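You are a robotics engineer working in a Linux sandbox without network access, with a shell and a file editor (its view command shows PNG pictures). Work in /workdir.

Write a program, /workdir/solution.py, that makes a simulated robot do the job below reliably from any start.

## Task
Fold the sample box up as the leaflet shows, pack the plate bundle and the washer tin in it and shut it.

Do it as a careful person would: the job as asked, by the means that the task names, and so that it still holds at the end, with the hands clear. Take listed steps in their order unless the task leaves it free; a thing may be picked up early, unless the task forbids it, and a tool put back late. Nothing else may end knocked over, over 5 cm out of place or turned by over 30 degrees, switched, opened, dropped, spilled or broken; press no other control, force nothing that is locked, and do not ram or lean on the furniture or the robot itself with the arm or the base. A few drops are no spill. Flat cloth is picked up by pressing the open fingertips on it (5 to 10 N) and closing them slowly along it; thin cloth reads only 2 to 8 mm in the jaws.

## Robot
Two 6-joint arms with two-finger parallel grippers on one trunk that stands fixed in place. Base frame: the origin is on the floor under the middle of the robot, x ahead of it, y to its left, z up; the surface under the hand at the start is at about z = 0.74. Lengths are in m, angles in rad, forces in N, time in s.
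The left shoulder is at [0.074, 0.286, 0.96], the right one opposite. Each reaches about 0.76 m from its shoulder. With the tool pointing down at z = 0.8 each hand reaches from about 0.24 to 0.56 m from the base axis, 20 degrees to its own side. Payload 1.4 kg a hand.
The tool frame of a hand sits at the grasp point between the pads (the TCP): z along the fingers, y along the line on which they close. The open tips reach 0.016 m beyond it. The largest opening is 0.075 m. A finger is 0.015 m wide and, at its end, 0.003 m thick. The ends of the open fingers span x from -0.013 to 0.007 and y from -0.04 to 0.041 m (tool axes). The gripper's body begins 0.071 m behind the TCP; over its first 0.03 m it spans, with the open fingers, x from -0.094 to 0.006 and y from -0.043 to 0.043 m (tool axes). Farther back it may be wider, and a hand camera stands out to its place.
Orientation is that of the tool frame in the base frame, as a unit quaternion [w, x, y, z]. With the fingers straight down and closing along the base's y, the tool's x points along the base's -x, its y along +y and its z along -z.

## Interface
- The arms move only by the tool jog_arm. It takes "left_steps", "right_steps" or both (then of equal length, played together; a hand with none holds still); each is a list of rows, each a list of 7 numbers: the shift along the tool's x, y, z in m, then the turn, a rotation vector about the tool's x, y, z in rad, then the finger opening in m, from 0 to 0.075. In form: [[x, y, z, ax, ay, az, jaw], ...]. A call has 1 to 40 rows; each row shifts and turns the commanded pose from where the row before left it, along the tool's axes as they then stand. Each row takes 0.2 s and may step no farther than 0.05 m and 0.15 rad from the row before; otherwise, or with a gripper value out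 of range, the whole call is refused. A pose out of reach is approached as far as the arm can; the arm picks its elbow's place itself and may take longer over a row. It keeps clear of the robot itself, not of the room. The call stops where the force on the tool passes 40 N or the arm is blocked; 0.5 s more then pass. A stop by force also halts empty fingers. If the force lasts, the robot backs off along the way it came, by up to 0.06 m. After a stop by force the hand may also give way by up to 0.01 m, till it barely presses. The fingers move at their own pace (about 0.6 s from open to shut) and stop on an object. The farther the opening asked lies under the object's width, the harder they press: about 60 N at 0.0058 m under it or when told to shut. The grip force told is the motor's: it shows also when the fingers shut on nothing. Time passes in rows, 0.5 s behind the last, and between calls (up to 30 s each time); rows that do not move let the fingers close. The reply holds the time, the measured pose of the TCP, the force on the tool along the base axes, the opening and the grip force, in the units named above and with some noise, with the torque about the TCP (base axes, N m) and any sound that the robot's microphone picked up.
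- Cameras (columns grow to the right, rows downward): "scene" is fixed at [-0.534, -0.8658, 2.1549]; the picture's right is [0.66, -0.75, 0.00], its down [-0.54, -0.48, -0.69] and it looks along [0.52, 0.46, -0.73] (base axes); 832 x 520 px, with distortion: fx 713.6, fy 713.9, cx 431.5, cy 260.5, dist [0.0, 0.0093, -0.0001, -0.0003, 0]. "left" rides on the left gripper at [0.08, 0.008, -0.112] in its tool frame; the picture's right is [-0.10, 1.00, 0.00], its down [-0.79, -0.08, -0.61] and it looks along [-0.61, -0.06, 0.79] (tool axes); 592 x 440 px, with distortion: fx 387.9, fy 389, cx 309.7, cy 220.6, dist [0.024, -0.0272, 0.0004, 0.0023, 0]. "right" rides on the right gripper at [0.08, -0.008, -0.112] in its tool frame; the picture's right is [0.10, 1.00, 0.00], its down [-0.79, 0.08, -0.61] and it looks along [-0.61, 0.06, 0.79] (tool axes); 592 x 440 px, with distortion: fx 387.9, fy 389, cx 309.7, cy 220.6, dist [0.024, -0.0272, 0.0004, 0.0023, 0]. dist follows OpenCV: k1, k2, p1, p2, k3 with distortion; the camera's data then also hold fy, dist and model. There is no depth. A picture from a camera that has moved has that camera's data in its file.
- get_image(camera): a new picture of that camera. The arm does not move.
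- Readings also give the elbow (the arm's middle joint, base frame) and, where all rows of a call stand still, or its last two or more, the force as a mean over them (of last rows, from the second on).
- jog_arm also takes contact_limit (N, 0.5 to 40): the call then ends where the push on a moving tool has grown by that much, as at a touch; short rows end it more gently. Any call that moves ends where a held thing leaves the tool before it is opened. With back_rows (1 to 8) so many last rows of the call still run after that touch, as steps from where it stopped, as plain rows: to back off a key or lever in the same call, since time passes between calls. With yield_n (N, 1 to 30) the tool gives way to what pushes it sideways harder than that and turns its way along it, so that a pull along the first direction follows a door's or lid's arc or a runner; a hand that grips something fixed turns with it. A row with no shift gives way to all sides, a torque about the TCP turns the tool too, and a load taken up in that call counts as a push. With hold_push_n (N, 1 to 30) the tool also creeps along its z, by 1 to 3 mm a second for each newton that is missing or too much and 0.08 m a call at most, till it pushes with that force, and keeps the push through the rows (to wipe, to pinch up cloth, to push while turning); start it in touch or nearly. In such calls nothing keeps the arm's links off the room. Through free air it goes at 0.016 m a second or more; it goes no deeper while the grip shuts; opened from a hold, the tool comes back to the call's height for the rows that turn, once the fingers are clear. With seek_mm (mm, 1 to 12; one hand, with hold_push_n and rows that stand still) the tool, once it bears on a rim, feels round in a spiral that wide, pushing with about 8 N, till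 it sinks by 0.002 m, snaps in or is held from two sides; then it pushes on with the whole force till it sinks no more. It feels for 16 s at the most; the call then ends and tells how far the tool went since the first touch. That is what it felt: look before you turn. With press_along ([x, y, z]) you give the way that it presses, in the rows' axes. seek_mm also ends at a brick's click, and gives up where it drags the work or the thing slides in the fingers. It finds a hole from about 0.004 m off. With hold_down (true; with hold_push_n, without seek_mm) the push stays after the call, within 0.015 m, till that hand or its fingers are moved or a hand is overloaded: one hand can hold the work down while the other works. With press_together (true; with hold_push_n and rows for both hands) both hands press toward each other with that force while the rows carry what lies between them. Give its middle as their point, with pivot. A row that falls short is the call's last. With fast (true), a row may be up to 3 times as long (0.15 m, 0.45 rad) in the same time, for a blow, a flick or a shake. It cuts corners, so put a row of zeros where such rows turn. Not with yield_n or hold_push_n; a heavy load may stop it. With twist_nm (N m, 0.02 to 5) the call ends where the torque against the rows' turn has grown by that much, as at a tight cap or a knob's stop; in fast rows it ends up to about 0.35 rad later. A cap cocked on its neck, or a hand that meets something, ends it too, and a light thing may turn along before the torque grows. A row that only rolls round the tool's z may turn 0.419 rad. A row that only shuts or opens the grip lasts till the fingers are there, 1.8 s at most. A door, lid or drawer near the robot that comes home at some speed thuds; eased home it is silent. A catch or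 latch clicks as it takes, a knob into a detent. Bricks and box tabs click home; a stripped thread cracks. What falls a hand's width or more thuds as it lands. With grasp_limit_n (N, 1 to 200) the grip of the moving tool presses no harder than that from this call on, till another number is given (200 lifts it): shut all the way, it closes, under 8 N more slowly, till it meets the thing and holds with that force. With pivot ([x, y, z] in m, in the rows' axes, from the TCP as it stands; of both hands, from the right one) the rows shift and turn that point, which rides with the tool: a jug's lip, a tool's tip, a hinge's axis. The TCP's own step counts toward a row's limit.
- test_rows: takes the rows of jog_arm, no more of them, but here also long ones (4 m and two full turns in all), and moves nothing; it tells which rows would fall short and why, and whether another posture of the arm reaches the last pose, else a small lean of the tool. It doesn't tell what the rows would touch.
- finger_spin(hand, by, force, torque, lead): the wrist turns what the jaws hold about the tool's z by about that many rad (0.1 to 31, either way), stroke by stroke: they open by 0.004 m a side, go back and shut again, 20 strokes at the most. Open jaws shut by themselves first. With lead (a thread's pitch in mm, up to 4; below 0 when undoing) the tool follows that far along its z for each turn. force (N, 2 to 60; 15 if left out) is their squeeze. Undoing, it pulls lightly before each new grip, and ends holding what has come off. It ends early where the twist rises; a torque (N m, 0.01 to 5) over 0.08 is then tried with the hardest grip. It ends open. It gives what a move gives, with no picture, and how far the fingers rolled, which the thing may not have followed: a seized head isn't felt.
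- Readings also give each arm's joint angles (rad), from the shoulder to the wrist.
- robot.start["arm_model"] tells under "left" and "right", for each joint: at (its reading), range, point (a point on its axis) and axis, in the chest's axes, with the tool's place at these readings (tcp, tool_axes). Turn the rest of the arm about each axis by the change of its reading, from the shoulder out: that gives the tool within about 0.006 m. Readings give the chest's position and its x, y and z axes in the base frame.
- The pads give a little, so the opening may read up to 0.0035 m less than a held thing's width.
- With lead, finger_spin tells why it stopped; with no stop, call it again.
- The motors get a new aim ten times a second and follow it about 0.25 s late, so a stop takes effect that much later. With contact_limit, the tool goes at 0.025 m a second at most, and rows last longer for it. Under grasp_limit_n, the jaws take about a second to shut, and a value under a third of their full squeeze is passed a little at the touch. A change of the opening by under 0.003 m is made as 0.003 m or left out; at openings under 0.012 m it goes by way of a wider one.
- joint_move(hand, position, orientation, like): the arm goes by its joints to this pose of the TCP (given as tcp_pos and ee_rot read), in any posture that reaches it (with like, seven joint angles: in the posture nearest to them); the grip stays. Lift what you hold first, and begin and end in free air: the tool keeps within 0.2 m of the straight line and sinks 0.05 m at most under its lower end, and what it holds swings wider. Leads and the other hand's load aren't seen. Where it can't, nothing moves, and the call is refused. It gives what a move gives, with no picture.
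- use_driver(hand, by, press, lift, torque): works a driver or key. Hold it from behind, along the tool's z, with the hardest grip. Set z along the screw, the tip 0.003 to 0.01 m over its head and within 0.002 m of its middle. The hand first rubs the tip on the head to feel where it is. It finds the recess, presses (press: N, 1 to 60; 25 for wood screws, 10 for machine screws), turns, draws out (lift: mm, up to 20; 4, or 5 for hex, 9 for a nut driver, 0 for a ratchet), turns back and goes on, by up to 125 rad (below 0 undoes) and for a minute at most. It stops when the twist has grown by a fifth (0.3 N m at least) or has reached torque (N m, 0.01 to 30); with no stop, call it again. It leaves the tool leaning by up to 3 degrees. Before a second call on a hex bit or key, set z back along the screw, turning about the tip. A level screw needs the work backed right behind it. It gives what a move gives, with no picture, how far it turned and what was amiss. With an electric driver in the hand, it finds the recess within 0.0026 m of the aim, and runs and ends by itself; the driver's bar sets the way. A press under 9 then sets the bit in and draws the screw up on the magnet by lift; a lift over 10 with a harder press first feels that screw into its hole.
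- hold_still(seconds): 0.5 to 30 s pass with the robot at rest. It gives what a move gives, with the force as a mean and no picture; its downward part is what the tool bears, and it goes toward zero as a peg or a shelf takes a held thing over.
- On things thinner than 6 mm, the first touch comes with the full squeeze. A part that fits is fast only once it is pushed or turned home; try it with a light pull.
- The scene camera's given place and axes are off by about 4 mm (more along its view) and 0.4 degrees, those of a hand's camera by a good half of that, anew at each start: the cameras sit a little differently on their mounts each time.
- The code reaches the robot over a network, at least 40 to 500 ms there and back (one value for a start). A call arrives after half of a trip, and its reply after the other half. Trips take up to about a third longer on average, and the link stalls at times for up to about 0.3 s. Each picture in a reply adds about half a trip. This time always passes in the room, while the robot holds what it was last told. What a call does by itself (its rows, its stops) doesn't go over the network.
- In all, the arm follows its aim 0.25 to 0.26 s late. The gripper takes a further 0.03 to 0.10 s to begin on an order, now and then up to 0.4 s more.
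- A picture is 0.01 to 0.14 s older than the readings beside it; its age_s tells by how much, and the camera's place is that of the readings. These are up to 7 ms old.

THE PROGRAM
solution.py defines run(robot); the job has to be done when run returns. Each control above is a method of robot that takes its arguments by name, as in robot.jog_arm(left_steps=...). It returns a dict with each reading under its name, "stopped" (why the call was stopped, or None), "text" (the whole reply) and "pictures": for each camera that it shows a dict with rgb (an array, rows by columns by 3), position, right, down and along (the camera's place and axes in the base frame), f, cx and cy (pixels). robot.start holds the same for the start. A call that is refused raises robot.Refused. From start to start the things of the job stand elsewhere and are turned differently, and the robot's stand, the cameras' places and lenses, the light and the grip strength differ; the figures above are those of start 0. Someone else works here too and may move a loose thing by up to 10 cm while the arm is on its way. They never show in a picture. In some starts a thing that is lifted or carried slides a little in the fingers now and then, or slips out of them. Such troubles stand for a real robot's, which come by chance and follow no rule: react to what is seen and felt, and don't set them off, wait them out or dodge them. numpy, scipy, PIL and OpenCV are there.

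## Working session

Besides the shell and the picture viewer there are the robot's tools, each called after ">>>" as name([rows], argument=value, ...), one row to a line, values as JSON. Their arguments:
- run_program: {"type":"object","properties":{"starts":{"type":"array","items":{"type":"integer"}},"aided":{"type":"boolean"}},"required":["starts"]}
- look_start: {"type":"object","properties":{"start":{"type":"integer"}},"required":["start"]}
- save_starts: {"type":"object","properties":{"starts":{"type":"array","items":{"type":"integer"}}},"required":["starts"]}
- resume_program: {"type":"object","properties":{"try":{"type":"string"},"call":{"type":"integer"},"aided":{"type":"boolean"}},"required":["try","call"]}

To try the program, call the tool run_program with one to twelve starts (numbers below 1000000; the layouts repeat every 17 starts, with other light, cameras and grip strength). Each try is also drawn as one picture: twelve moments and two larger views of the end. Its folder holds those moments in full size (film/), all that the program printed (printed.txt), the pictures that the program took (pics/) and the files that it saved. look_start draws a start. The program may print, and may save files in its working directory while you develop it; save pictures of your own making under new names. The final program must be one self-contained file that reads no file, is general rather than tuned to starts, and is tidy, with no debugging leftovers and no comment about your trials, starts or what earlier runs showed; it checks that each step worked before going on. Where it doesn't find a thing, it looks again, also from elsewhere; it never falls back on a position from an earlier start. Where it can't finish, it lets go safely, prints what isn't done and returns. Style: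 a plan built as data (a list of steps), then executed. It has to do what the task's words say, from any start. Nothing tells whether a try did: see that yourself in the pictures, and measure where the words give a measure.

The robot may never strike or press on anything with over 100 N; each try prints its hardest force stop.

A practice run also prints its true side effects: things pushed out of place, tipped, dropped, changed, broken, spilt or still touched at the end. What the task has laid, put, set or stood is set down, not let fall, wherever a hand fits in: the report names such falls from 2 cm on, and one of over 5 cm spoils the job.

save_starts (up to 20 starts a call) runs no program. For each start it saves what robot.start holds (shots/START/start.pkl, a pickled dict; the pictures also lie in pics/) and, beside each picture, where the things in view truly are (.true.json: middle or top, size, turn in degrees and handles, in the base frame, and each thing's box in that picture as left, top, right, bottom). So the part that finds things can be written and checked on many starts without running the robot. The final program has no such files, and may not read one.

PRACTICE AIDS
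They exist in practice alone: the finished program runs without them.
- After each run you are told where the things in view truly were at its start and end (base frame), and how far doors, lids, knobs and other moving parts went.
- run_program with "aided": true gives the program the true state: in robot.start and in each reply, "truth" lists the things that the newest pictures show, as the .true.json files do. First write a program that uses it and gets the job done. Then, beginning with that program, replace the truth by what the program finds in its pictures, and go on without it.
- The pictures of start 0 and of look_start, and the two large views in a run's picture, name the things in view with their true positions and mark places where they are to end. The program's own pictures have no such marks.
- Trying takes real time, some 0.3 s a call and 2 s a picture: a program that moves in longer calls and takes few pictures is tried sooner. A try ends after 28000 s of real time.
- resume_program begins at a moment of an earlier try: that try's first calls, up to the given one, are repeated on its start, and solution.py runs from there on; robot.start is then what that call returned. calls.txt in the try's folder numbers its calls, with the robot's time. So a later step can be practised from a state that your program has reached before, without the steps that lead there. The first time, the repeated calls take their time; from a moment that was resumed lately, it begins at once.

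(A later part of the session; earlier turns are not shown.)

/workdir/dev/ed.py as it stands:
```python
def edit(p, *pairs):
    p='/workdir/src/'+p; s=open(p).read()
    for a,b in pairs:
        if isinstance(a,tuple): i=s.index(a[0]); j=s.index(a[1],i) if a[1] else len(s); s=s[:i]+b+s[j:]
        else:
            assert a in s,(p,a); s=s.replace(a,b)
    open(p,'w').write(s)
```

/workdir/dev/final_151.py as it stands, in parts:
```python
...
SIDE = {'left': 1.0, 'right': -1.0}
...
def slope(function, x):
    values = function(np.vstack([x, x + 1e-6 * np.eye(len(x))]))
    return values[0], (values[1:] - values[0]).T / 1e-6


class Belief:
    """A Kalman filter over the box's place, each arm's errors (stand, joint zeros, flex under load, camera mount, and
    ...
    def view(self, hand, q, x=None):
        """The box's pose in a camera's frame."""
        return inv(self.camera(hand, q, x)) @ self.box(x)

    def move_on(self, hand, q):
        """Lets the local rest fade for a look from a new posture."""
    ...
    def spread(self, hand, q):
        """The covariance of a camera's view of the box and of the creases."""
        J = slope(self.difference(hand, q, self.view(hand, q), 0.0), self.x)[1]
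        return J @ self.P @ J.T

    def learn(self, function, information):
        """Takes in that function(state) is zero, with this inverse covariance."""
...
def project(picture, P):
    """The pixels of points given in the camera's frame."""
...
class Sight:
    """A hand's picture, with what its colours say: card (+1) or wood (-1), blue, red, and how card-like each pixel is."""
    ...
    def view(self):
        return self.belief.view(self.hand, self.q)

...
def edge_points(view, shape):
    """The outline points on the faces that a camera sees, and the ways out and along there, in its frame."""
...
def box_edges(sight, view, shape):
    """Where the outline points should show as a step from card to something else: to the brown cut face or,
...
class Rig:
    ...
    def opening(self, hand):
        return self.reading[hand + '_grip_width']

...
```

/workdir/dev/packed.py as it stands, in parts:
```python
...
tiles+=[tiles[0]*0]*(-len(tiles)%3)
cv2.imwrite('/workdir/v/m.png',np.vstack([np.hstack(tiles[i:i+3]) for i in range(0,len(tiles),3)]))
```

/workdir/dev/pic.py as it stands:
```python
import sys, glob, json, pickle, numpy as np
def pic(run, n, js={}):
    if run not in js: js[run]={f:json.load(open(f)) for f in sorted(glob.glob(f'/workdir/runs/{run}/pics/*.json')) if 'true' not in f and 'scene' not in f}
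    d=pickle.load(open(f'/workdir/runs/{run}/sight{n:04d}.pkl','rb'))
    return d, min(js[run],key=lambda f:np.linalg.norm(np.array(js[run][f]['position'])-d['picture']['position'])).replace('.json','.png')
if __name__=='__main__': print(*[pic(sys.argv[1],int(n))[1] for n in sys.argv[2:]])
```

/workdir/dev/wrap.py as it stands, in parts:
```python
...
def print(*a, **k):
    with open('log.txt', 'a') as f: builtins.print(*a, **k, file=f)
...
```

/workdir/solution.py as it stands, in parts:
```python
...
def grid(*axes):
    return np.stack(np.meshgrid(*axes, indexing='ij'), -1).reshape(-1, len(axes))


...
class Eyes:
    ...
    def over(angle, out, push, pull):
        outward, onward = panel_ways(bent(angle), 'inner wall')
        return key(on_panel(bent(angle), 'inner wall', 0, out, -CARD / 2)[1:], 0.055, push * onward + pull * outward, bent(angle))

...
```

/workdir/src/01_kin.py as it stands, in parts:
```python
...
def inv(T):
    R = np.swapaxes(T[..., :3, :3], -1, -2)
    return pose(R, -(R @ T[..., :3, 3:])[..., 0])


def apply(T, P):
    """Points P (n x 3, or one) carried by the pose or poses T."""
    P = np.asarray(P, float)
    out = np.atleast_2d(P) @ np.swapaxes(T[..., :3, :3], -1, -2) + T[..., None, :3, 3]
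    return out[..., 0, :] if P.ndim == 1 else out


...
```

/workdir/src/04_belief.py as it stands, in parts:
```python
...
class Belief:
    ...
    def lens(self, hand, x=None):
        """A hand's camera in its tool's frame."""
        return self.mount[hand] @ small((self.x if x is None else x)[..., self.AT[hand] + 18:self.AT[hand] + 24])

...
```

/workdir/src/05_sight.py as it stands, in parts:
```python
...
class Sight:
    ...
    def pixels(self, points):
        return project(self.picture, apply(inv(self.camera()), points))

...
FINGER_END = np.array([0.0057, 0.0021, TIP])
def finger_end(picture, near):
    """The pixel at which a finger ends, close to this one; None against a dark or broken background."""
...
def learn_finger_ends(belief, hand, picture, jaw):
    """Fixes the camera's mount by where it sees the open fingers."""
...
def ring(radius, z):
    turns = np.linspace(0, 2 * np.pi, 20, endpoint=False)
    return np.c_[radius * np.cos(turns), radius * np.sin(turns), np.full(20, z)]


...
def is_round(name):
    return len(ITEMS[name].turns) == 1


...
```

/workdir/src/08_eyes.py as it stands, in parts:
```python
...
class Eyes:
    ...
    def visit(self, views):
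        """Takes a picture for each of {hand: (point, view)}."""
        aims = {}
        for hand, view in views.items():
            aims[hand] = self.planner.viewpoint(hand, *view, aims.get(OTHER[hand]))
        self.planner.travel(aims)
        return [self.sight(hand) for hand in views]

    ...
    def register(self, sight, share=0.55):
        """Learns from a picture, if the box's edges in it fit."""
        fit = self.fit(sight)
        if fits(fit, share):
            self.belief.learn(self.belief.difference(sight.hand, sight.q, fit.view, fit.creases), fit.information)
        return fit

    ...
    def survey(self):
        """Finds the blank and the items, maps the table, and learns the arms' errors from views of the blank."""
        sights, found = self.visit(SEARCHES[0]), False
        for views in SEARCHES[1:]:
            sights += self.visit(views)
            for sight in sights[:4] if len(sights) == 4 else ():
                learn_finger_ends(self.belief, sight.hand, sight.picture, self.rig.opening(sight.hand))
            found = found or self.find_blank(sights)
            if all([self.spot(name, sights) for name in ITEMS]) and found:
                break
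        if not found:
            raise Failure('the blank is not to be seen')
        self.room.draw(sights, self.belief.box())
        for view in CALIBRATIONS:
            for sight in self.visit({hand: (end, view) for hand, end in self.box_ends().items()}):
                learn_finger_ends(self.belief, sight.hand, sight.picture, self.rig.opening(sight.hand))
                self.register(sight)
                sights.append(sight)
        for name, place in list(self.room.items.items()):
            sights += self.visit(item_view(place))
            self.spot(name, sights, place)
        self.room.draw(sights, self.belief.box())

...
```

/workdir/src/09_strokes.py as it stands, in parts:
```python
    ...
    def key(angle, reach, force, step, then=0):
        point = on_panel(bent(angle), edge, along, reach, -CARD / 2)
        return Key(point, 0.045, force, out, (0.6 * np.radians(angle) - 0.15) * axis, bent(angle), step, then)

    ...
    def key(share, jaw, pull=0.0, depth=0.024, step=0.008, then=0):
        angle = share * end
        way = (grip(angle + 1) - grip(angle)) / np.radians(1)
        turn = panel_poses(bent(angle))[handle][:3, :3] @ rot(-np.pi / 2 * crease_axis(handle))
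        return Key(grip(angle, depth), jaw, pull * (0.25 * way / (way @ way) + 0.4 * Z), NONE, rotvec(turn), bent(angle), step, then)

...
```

```bash
cd /workdir; ls dev; grep -n "sight.*pkl" -B6 -A4 dev/wrap.py | cut -c1-190; for f in dev/ov*.py dev/refit*.py dev/draw*.py; do [ -f $f ] && { echo "## $f"; cat $f | cut -c1-200; }; done
```

```text
b2.sh
base.py
bench.py
blank.py
body.py
calib.py
camlib.py
card.py
dry.py
e27.py
e28.py
e29.py
e30.py
e31.py
e32.py
e33.py
e34.py
e35.py
e36.py
ed.py
edge.py
ends.py
fake.py
final_125.py
final_150.py
final_151.py
fitk.py
flat.py
fold.py
full.py
kin.py
last.sh
lg.py
lg.sh
mk.sh
mont.py
o1.py
off.py
off1.py
off2.py
old
ops.py
ov.py
pack.py
packed.py
par.sh
pb.py
pb2.py
pic.py
plan.py
pry.py
pry2.sh
r1.py
r2.py
rep.py
rig.py
scan.py
sh.py
sh2.py
shutchk.py
sm.sh
st.py
t1.py
t2.py
t3.py
t4.py
t5.py
t6.py
t7.py
t8.py
t9.py
tips.py
w.sh
why.py
why2.py
wrap.py
x.py
x0.py
xp.py
43-    return np.array([c.real, c.imag, belief.x[2] + (np.angle(r) - belief.x[2] + np.pi) % (2 * np.pi) - np.pi])
44-SIGHTS = []
45-_sight = Eyes.sight
46-def sight_logged(self, hand):
47-    before = pickle.dumps(self.belief.__dict__); s = _sight(self, hand); s.n = self.rig.robot.n; s.truth = dict(self.rig.robot.fresh)
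48-    pickle.dump(dict(belief=before, hand=hand, n=s.n, white=self.white[hand], jaw=self.rig.opening(hand), other=self.planner.resting(OTHER[hand]), truth=s.truth,
49:                     items=dict(self.room.items), picture={k: v for k, v in s.picture.items() if k != 'rgb'}), open('sight%04d.pkl' % s.n, 'wb'))
50-    return s
51-Eyes.sight = sight_logged
52-_register = Eyes.register
53-def register_logged(self, sight, *a, **k):
--
92-    d = dict(title=title, n=rig.robot.n, belief=vars(job.belief), room=vars(job.room), white=job.eyes.white, truth=rig.robot.truth,
93-             rig={k: getattr(rig, k) for k in RIG if k != 'aim'}, aim={h: tuple(a) for h, a in rig.aim.items()},
94-             job={k: v for k, v in vars(job).items() if k not in ('belief', 'room', 'rig', 'planner', 'eyes', 'way_back')})
95-    if not os.environ.get('OFFLINE'): pickle.dump(d, open('state%04d.pkl' % rig.robot.n, 'wb'))
96-def START_PICTURES(path):
97-    import glob; out = {}
98:    for f in sorted(glob.glob('/workdir/runs/*_start%s/sight0*.pkl' % path.split('_start')[1].split('/')[0]))[-40:]:
99-        d = pickle.load(open(f, 'rb')); out[d['hand']] = dict(d['picture'], rgb=np.zeros((440, 592, 3), np.uint8))
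100-    return out
101-def load_state(robot, path):
102-    d = pickle.load(open(path, 'rb')); robot.n = d['n']; robot.truth = d['truth']
## dev/ov.py
import pickle,sys
exec(open('kin.py').read());exec(open('body.py').read())
from camlib import *
outs=[]
for s in (5,4,2,16):
    st=pickle.load(open(f'../shots/{s}/start.pkl','rb'));c=st['pictures']['scene'];im=cv2.resize(c['rgb'][:,:,::-1],None,fx=2,fy=2)
    im=cv2.convertScaleAbs(im,alpha=1.5)
    for h in SIDE:
        B=arm_balls(h,canon(h,st[h+'_joint angles']),0.075)
        for p,b in zip(proj(c,B[:,:3]),B):
            z=(b[:3]-c['position'])@c['along']
            if z>0.1: cv2.circle(im,(int(p[0]*2),int(p[1]*2)),int(2*c['f']*b[3]/z),(0,255,0),1)
    for z in(0.89,):
      P=proj(c,[[0.15,y,z] for y in np.linspace(-.42,.42,22)])
      for p in P: cv2.circle(im,(int(p[0]*2),int(p[1]*2)),3,(0,0,255),-1)
    outs.append(im)
cv2.imwrite('../v/m.png',np.vstack([np.hstack([outs[0][:,500:1500],outs[1][:,664:]]),np.hstack([outs[2][:,:1000],outs[3][:,:1000]])]))
```

```bash
cd /workdir; cat dev/off.py | cut -c1-200 | head -50; echo ----; cat dev/off1.py | cut -c1-200 | head -30
```

```text
import sys
src=''.join(open('/workdir/dev/%s.py'%f).read() for f in 'kin body calib flat tips rig card plan xp fold ops'.split()); exec(src)
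class R0: start=pickle.load(open('/workdir/shots/11/start.pkl','rb')); Refused=Exception
def load(p, wall=0.66):
    rig=restore(R0,'/workdir/runs/'+p); return planner(rig,wall)
def why(pl, hand, st, n=3, box=None):
    box = pl.belief.box() if box is None else box
    found, costs, shapes = pl.rate(hand, st, box)
    for S, c in list(zip(found, costs))[:n]:
        q, m = pl.belief.joints(hand, np.stack([key_pose(box, S, k) for k in st.keys]))
        B = [arm_balls(hand, q[i][None], k.jaw) for i, k in enumerate(st.keys)]
        print(hand, 'cost %.1f' % c, 'z', S[:, 2], 'x', S[:, 0]); print('  margin', (m * 100).round().astype(int)); print('  room  ', np.array([pl.room_gap(b)[0] for b in B]).__mul__(1000).round().ast
----
import sys
src=''.join(open('/workdir/dev/%s.py'%f).read() for f in 'kin body calib flat tips rig card plan xp fold'.split()); exec(src)
class R: start=pickle.load(open('/workdir/shots/0/start.pkl','rb')); Refused=Exception
rig=Rig(R); rig.angles={}; pl=planner(rig,0.7)
def costs(x,y,yaw):
    rig.belief.place(x,y,np.radians(yaw)); out=[]
    pl.angles=dict.fromkeys(CREASES,0.0)
    out.append(pair(pl,[('left',panel_stroke(pl,'left side',-0.03,140)[0])],[((0.01,0.04,0.003),0)],quiet=True))
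    pl.angles['left side']=80
    out.append(pair(pl,[('left',panel_stroke(pl,'right side',0.03,140)[0])],[((-0.01,0.04,0.003),0)],quiet=True))
    pl.angles['right side']=80
    for n in ('left front ear','right front ear'): out.append(pair(pl,[('left',ear_stroke(pl,n))],[((0,0.11,0.003),0)],12,'back wall',quiet=True))
    for n in ('left back ear','right back ear'): out.append(pair(pl,[('right',ear_stroke(pl,n))],[((0,-0.11,0.003),0)],12,'front wall',quiet=True))
    for n in CREASES:
        if 'ear' in n: pl.angles[n]=88
    out.append(pair(pl,[('left',front_stroke(pl)[0])],[((0,0.03,0.003),0)],quiet=True))
    pl.angles.update({'front wall':90,'wall top':90,'inner wall':90,'left side':90,'right side':90})
    out.append(pair(pl,[('right',panel_stroke(pl,'left wing',0.03,175)[0])],[((0.0,0.17,0.003),0)],on='lid',quiet=True))
    out.append(pair(pl,[('right',panel_stroke(pl,'right wing',-0.03,175)[0])],[((0.0,0.17,0.003),0)],on='lid',quiet=True))
    out.append(pair(pl,[('right',panel_stroke(pl,'flap',0,175)[0])],[((0.0,0.18,0.003),0)],on='lid',quiet=True))
    return np.array(out)
for a in sys.argv[1:]:
    t=time.time(); print(a,costs(*map(float,a.split(','))),'%.0fs'%(time.time()-t),flush=True)
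```

```bash
cd /workdir; cat > dev/over.py <<'EOF'
import sys, os
sys.path.insert(0,'/workdir/dev')
exec(open('/workdir/dev/final_151.py').read())
from pic import pic
def load(run,n):
    d,f=pic(run,n); import pickle
    b=Belief.__new__(Belief); b.__dict__.update(pickle.loads(d['belief']))
    p=dict(d['picture'],rgb=cv2.imread(f)[:,:,::-1].copy())
    return Sight(b,d['hand'],p,d['white'],d['jaw'],d['other']),d
if __name__=='__main__':
    t=[]; np.set_printoptions(precision=1,suppress=True,linewidth=200)
    for n in sys.argv[2:]:
        s,d=load(sys.argv[1],int(n)); b=s.belief; im=s.picture['rgb'][:,:,::-1].copy()
        e=box_edges(s,s.view(),b.shape); P=project(s.picture,edge_points(s.view(),b.shape)[0])
        for p in P[e.shown]: cv2.circle(im,(int(p[0]),int(p[1])),2,(0,0,255),-1)
        b.move_on(s.hand,s.q); sp=b.spread(s.hand,s.q); k=b.AT[s.hand]
        print(n,s.hand,'sd mm',1e3*np.sqrt(np.diag(sp)[:3]),'params/sd',b.x[k:k+30]/np.maximum(b.ARM,1e-9))
        cv2.putText(im,n,(4,20),0,0.7,(0,255,255),2); t.append(im)
    cv2.imwrite('/workdir/v/m.png',np.hstack(t))
EOF
python3 dev/over.py 152_start351 88 133 14; python3 dev/over.py 152_start351 88 133 85 >/dev/null
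```

```text
88 left sd mm [1.8 1.9 1.5] params/sd [ 0.   0.1 -1.  -0.8 -1.8  0.   0.2  0.   0.2  0.5  0.4 -1.9  0.  -0.3  0.3  0.2 -0.5  0.  -2.9  2.5  0.7  1.7  2.5  1.  -0.   0.3  0.2 -0.1  0.1 -0.1]
133 left sd mm [2.  2.  1.5] params/sd [ 0.1 -0.  -1.3 -0.7 -1.7  0.   0.1 -0.1  0.2  0.6  0.4 -1.9  0.  -0.2  0.4  0.3 -0.5  0.  -2.9  2.4  0.6  1.6  2.9  1.1  0.5  0.1 -0.  -0.3  0.   0.4]
14 left sd mm [2.1 2.8 3.3] params/sd [ 0.2 -0.7  0.1  0.4  0.   0.2  1.4  1.1 -0.8  0.1  0.4  0.4  0.  -0.2 -0.1  0.   0.1  0.  -2.5  2.5  0.9  0.5 -0.2  0.3  0.   0.2 -0.  -0.1  0.1 -0. ]
```

View /workdir/v/m.png

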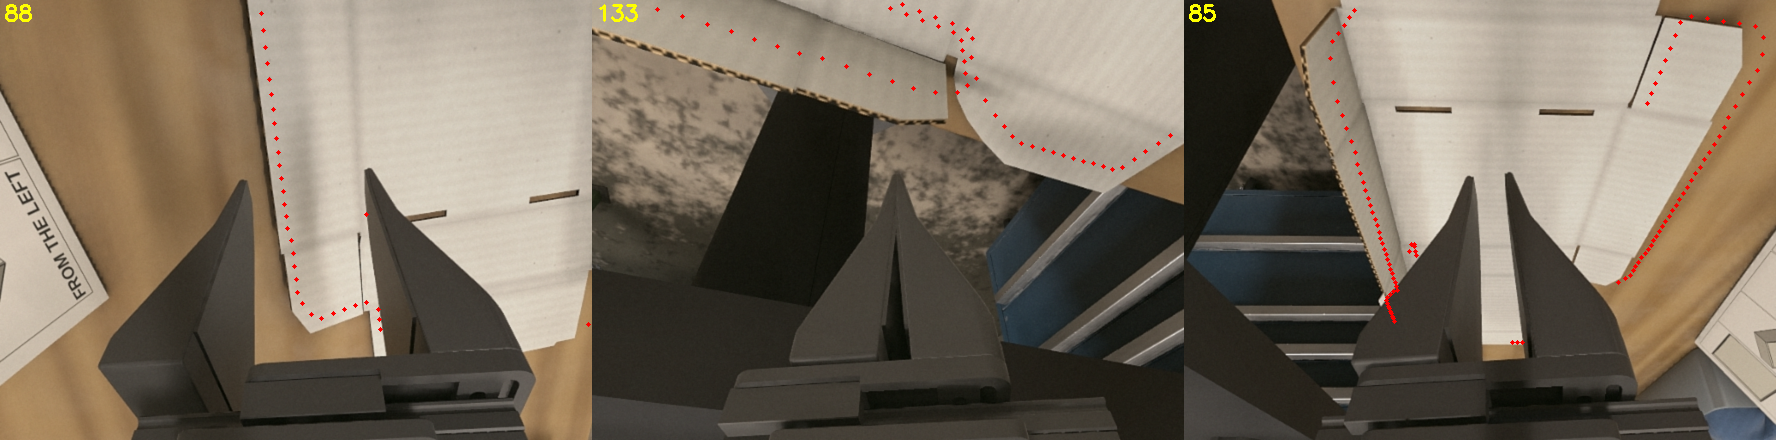

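```bash
cd /workdir; sed -n '570,600p' solution.py | cut -c1-190; cat > /tmp/t.py <<'EOF'
import sys; sys.argv=['x']; __name__='m'
exec(open('/workdir/dev/over.py').read())
np.set_printoptions(precision=1,suppress=True,linewidth=200)
for n in (5,8,11,14,17,20,41):
    s,d=load('152_start351',n); k=s.belief.AT['left']; print(n,s.hand,d['jaw'],(s.belief.x[k:k+30]/np.maximum(s.belief.ARM,1e-9))[18:24])
EOF
python3 /tmp/t.py
```

```text
# ---------------------------------------------------------------- seeing the fingers

FINGER_END = np.array([0.0057, 0.0021, TIP])


def finger_end(picture, near):
    """The pixel at which a finger ends, close to this one; None against a dark or broken background."""
    u, v = np.round(near).astype(int) - [20, 22]
    patch = cv2.resize(picture['rgb'][v:v + 44, u:u + 40, 0].astype(np.float32), None, fx=4, fy=4, interpolation=cv2.INTER_CUBIC)
    dark, light = np.percentile(patch[-24:], 10), np.percentile(patch[:120], 35)
    count, labels, stats, _ = cv2.connectedComponentsWithStats((patch < (dark + light) / 2).astype(np.uint8))
    if light < dark + 45 or count < 2:
        return None
    blob = 1 + stats[1:, cv2.CC_STAT_AREA].argmax()
    top = stats[blob, cv2.CC_STAT_TOP]
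    columns = np.nonzero(labels[top:top + 10] == blob)[1]
    if not 8 < top < 150 or not 12 < np.ptp(columns) < 48:
        return None
    return (np.array([columns.mean(), top]) - 1.5) / 4 + [u, v]


def learn_finger_ends(belief, hand, picture, jaw):
    """Fixes the camera's mount by where it sees the open fingers."""
    for side in (1, -1):
        def predicted(x):
            return project(picture, apply(inv(belief.lens(hand, x)), (FINGER_END + Y * jaw / 2) * [1, side, 1]))
        near, J = slope(predicted, belief.x)
        found = finger_end(picture, near)
        if found is not None and (found - near) @ np.linalg.solve(J @ belief.P @ J.T + np.eye(2), found - near) < 20:
            belief.learn(lambda x: predicted(x) - found, np.eye(2))

5 left 0.075 [0. 0. 0. 0. 0. 0.]
8 left 0.075 [0. 0. 0. 0. 0. 0.]
11 left 0.075 [-2.5  2.5  0.9  0.5 -0.2  0.3]
14 left 0.075 [-2.5  2.5  0.9  0.5 -0.2  0.3]
17 left 0.075 [-2.3  2.4  1.4  0.7  0.1 -0. ]
20 left 0.075 [-2.9  2.6  0.6  1.3  1.2  0.9]
41 left 0.05 [-3.   2.7  0.5  1.9  1.8  1.1]
```

```bash
cd /workdir; cat > /tmp/t.py <<'EOF'
import sys; sys.argv=['x']; __name__='m'
exec(open('/workdir/dev/over.py').read())
np.set_printoptions(precision=1,suppress=True,linewidth=200)
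t=[]
for n in (5,8,11,14,17,20,6,9):
    s,d=load('152_start351',n); b=s.belief; im=s.picture['rgb'][:,:,::-1].copy(); out=[]
    big=cv2.resize(im,None,fx=2,fy=2,interpolation=cv2.INTER_CUBIC)
    for side in (1,-1):
        p0=project(s.picture,apply(inv(b.mount[s.hand]),(FINGER_END+Y*d['jaw']/2)*[1,side,1]))
        near=project(s.picture,apply(inv(b.lens(s.hand)),(FINGER_END+Y*d['jaw']/2)*[1,side,1])); f=finger_end(s.picture,near)
        out.append(None if f is None else f-p0)
        cv2.circle(big,tuple((2*p0).astype(int)),3,(0,0,255),-1)
        if f is not None: cv2.circle(big,tuple((2*f).astype(int)),3,(0,255,0),-1)
    print(n,s.hand,d['jaw'],out); c=big[280:460,340:960].copy(); cv2.putText(c,str(n),(4,20),0,0.7,(0,255,255),2); t.append(c)
cv2.imwrite('/workdir/v/m.png',np.vstack([np.hstack(t[i:i+2]) for i in range(0,8,2)]))
EOF
python3 /tmp/t.py
```

```text
5 left 0.075 [array([ 16.3, -14.5]), array([0.5, 5.6])]
8 left 0.075 [array([-2.8,  5.2]), array([-9. , -0.9])]
11 left 0.075 [None, array([ 30.3, -29.2])]
14 left 0.075 [None, None]
17 left 0.075 [None, None]
20 left 0.075 [None, None]
6 right 0.075 [array([0.3, 0.5]), array([-1.7, -0.3])]
9 right 0.075 [array([0.4, 0.3]), array([-1.6, -0. ])]
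```

View /workdir/v/m.png

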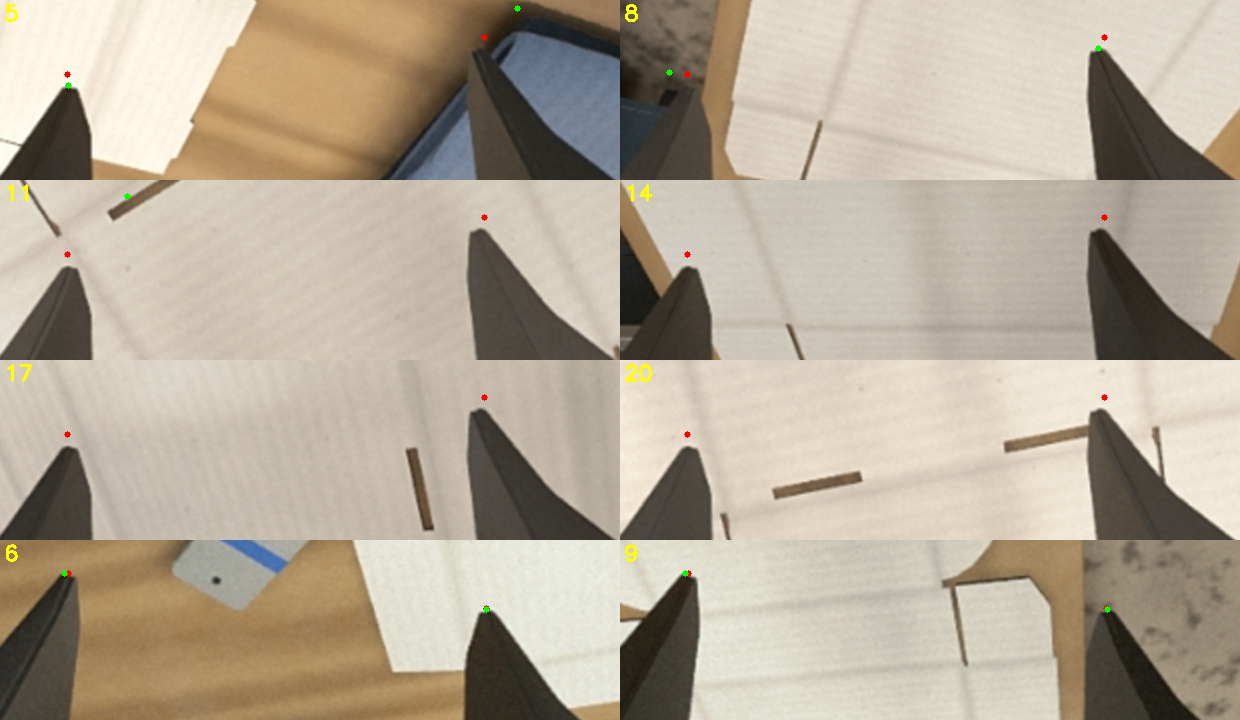

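```bash
cd /workdir; cat > /tmp/e.py <<'EOF'
from ed import edit
edit('05_sight.py', ('''def learn_finger_ends(belief, hand, picture, jaw):
    """Fixes the camera's mount by where it sees the open fingers."""
    for side in (1, -1):
        def predicted(x):
            return project(picture, apply(inv(belief.lens(hand, x)), (FINGER_END + Y * jaw / 2) * [1, side, 1]))
        near, J = slope(predicted, belief.x)
        found = finger_end(picture, near)
        if found is not None and (found - near) @ np.linalg.solve(J @ belief.P @ J.T + np.eye(2), found - near) < 20:
            belief.learn(lambda x: predicted(x) - found, np.eye(2))
''', '''def learn_finger_ends(sight, earlier, jaw):
    """Fixes the camera's mount by where it sees the open fingers, if an earlier picture shows them at the same pixels."""
    belief, hand = sight.belief, sight.hand
    for side in (1, -1):
        def predicted(x):
            return project(sight.picture, apply(inv(belief.lens(hand, x)), (FINGER_END + Y * jaw / 2) * [1, side, 1]))
        near, J = slope(predicted, belief.x)
        found, *before = [finger_end(seen.picture, near) for seen in [sight, *earlier] if seen.hand == hand]
        if found is None or not any(end is not None and np.linalg.norm(end - found) < 1.2 for end in before):
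            continue
        if (found - near) @ np.linalg.solve(J @ belief.P @ J.T + np.eye(2), found - near) < 20:
            belief.learn(lambda x: predicted(x) - found, np.eye(2))
'''))
edit('08_eyes.py', ('''            sights += self.visit(views)
            for sight in sights[:4] if len(sights) == 4 else ():
                learn_finger_ends(self.belief, sight.hand, sight.picture, self.rig.opening(sight.hand))
''','''            for sight in self.visit(views):
                learn_finger_ends(sight, sights, self.rig.opening(sight.hand))
                sights.append(sight)
'''), ('''                learn_finger_ends(self.belief, sight.hand, sight.picture, self.rig.opening(sight.hand))
                self.register(sight)
''','''                learn_finger_ends(sight, sights, self.rig.opening(sight.hand))
                self.register(sight)
'''))
EOF
cd dev; PYTHONPATH=$PYTHONPATH:. python3 /tmp/e.py; cd ..; cat src/[01]*.py > /tmp/new.py; grep -n -A8 "^SEARCHES" /tmp/new.py | cut -c1-170; grep -n "def viewpoint(" -A8 /tmp/new.py | cut -c1-170
cat > /tmp/t.py <<'EOF'
import glob, pickle, sys, types
sys.path.insert(0,'/workdir/dev')
from pic import pic
old={}; exec(open('/workdir/dev/final_151.py').read(),old)
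exec(open('/tmp/new.py').read())
np.set_printoptions(precision=1,suppress=True,linewidth=200)
runs=[r.split('/')[-1] for k in (146,148,150,152) for r in sorted(glob.glob(f'/workdir/runs/{k}_start*'))]
for run in runs:
    ns=[int(f[-8:-4]) for f in sorted(glob.glob(f'/workdir/runs/{run}/sight0*.pkl'))][:12]
    D=[pic(run,n) for n in ns]; B=[]
    for _ in range(2):
        b=Belief.__new__(Belief); b.__dict__.update(pickle.loads(D[0][0]['belief'])); B.append(b)
    sights=[]; cnt={'left':0,'right':0}; learn=B[1].learn
    for d,f in D:
        s=types.SimpleNamespace(belief=B[1],hand=d['hand'],picture=dict(d['picture'],rgb=cv2.imread(f)[:,:,::-1].copy()))
        def l(*a): cnt[s.hand]+=1; learn(*a)
        B[1].learn=l
        old['learn_finger_ends'](B[0],s.hand,s.picture,d['jaw']); learn_finger_ends(s,sights,d['jaw']); sights.append(s)
    def px(b,h): return np.array([project(sights[[x.hand for x in sights].index(h)].picture,apply(inv(b.lens(h)),(FINGER_END+Y*0.0375)*[1,sd,1])) for sd in (1,-1)])
    print(run[-3:],*('%d:%.1f'%(cnt[h],np.abs(px(B[0],h)-px(B[1],h)).max()) for h in SIDE),end=' | ')
EOF
python3 /tmp/t.py
```

```text
1229:SEARCHES = [{h: (np.array([x, y * SIDE[h], TABLE]), (azimuth, 0.42, 0, 0)) for h in SIDE}
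1230-            for x, y, azimuth in ((0.37, 0.3, 3.6), (0.38, 0.08, 1.9), (0.3, 0.28, 1.9), (0.52, 0.25, 2.6), (0.32, 0.12, 3.0), (0.42, 0.46, 3.6))]
1231-CALIBRATIONS = [(1.6, 0.3, 0.45, 0.0), (1.3, 0.33, -0.3, 0.1), (2.9, 0.3, 0.1, 0.4), (4.6, 0.3, 0.4, 0.0)]
1232-WATCHES = grid(np.arange(0.9, 4.7, 0.4), (0.28, 0.37), (-0.25, 0.05, 0.35), [0])
1233-WATCHING_JAW = 0.012
1234-EITHER_WAY = ['base', 'back wall']
1235-
1236-
1237-def carried_by(names, lies_on='base'):
1171:    def viewpoint(self, hand, target, view, other):
1172-        """A free aim close to that of a view."""
1173-        changes = grid(np.arange(-4, 5) * 0.25, [0, 0.04, 0.08, 0.13], [-0.15, 0, 0.15, 0.3], [0])
1174-        T, _, cost = self.viewpoints(hand, target, changes + view, 0.075, other)
1175-        cost += changes ** 2 @ [1, 40, 6, 0]
1176-        return Aim(T[cost.argmin()], 0.075) if cost.min() < IMPOSSIBLE else PARK[hand]
1177-
1178-    def slack(self, hand, paths, jaw, other):
1179-        """By how much each path is clearer than it has to be; toward its ends it need be no clearer than they are."""
300 8:12.1 10:0.1 | 301 9:0.0 10:0.0 | 302 8:0.1 9:0.0 | 303 8:0.0 9:0.0 | 304 8:0.0 8:0.0 | 305 9:0.0 9:0.1 | 306 7:0.1 9:0.0 | 307 8:0.5 9:0.0 | 308 9:0.1 10:0.0 | 309 9:0.0 9:0.0 | 310 8:0.0 8:0.1 | 311 8:0.1 10:0.1 | 312 9:0.0 9:0.0 | 313 8:0.0 9:0.0 | 314 8:0.2 8:0.1 | 315 7:0.1 10:0.1 | 316 8:0.0 10:0.0 | 317 8:0.0 10:0.0 | 318 9:0.0 10:0.0 | 319 9:0.0 7:0.0 | 320 7:0.0 9:0.0 | 321 10:0.1 9:0.0 | 322 9:0.0 9:0.1 | 323 7:0.1 10:0.0 | 324 9:0.0 8:0.0 | 325 9:0.0 10:0.0 | 326 9:0.0 9:0.0 | 327 8:0.1 9:0.0 | 328 8:0.0 9:0.1 | 329 9:0.1 9:0.0 | 330 6:0.1 9:0.1 | 331 9:0.0 10:0.2 | 332 7:0.2 9:0.2 | 338 9:0.1 9:0.0 | 339 9:0.1 9:0.2 | 340 8:0.0 9:0.0 | 351 8:19.4 10:0.0 | 
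```

```bash
cd /workdir; awk 'length>150{print FILENAME":"FNR": "$0}' src/*.py
```

```text
src/05_sight.py:289:     return [('blue', band, 0.6 / len(band)), ('plain', body, 0.25 / len(body)), ('blue', body, -0.6 / len(body)), ('plain', beside, -0.15 / len(beside))]
src/05_sight.py:302:     return apply(T, ring(item.across / 2, 0) if is_round(name) else grid(*(np.linspace(-0.5, 0.5, 4) * size for size in (item.length, item.across)), [0]))
src/08_eyes.py:194:         _, angles, margin = max((likeliest_shape(views, self.belief.shape, order, way) for way in (False, True)[:len(order) or 1]), key=lambda b: b[0])
src/09_strokes.py:63:     return Stroke(keys, *stances(PANELS[wall].out), FRONT if wall == 'front wall' else (wall,), [shut, key._replace(jaw=0.04), above(key._replace(jaw=0.04), 0.065)])
src/09_strokes.py:129:         key = Key(np.maximum(point, [-1, -1, 0]), np.interp(angle, *jaws), torque / lever * onward - push * outward, finger * out, -tilt * axis, bent(angle), 0.007)
src/09_strokes.py:293:     steps = [(135, loose, 0, 0.045), (150, loose, 0, 0.025), (150, loose, 0, 0.003), (152, 85, 2), (154, 106, 4), (159, 106, 4), (164, 106, 4), (167, 106, 4)]
```

```bash
cd /workdir; cp -r src /tmp/src_before; cat > /tmp/e.py <<'EOF'
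from ed import edit
edit('05_sight.py', ("0.25 / len(body)), ('blue', body, -0.6", "0.25 / len(body)),\n            ('blue', body, -0.6"),
 ("ring(item.across / 2, 0) if is_round(name) else grid(", "ring(item.across / 2, 0) if is_round(name) else\n                 grid("))
edit('08_eyes.py', ("order, way) for way in (False, True)[:len(order) or 1]), key", "order, way)\n                                 for way in (False, True)[:len(order) or 1]), key"))
edit('09_strokes.py', ("else (wall,), [shut, key._replace(jaw=0.04)", "else (wall,),\n                  [shut, key._replace(jaw=0.04)"),
 ("torque / lever * onward - push * outward, finger * out,", "torque / lever * onward - push * outward,\n                  finger * out,"),
 ("(150, loose, 0, 0.003), (152, 85, 2),", "(150, loose, 0, 0.003),\n             (152, 85, 2),"))
EOF
cd dev; PYTHONPATH=$PYTHONPATH:. python3 /tmp/e.py; cd ..; dev/mk.sh; python3 -c "
import ast; print('same logic:', ast.dump(ast.parse(open('/tmp/new.py').read()))==ast.dump(ast.parse(open('solution.py').read())))"; cp solution.py dev/final_153.py
```

```text
2373 solution.py
same logic: True
```

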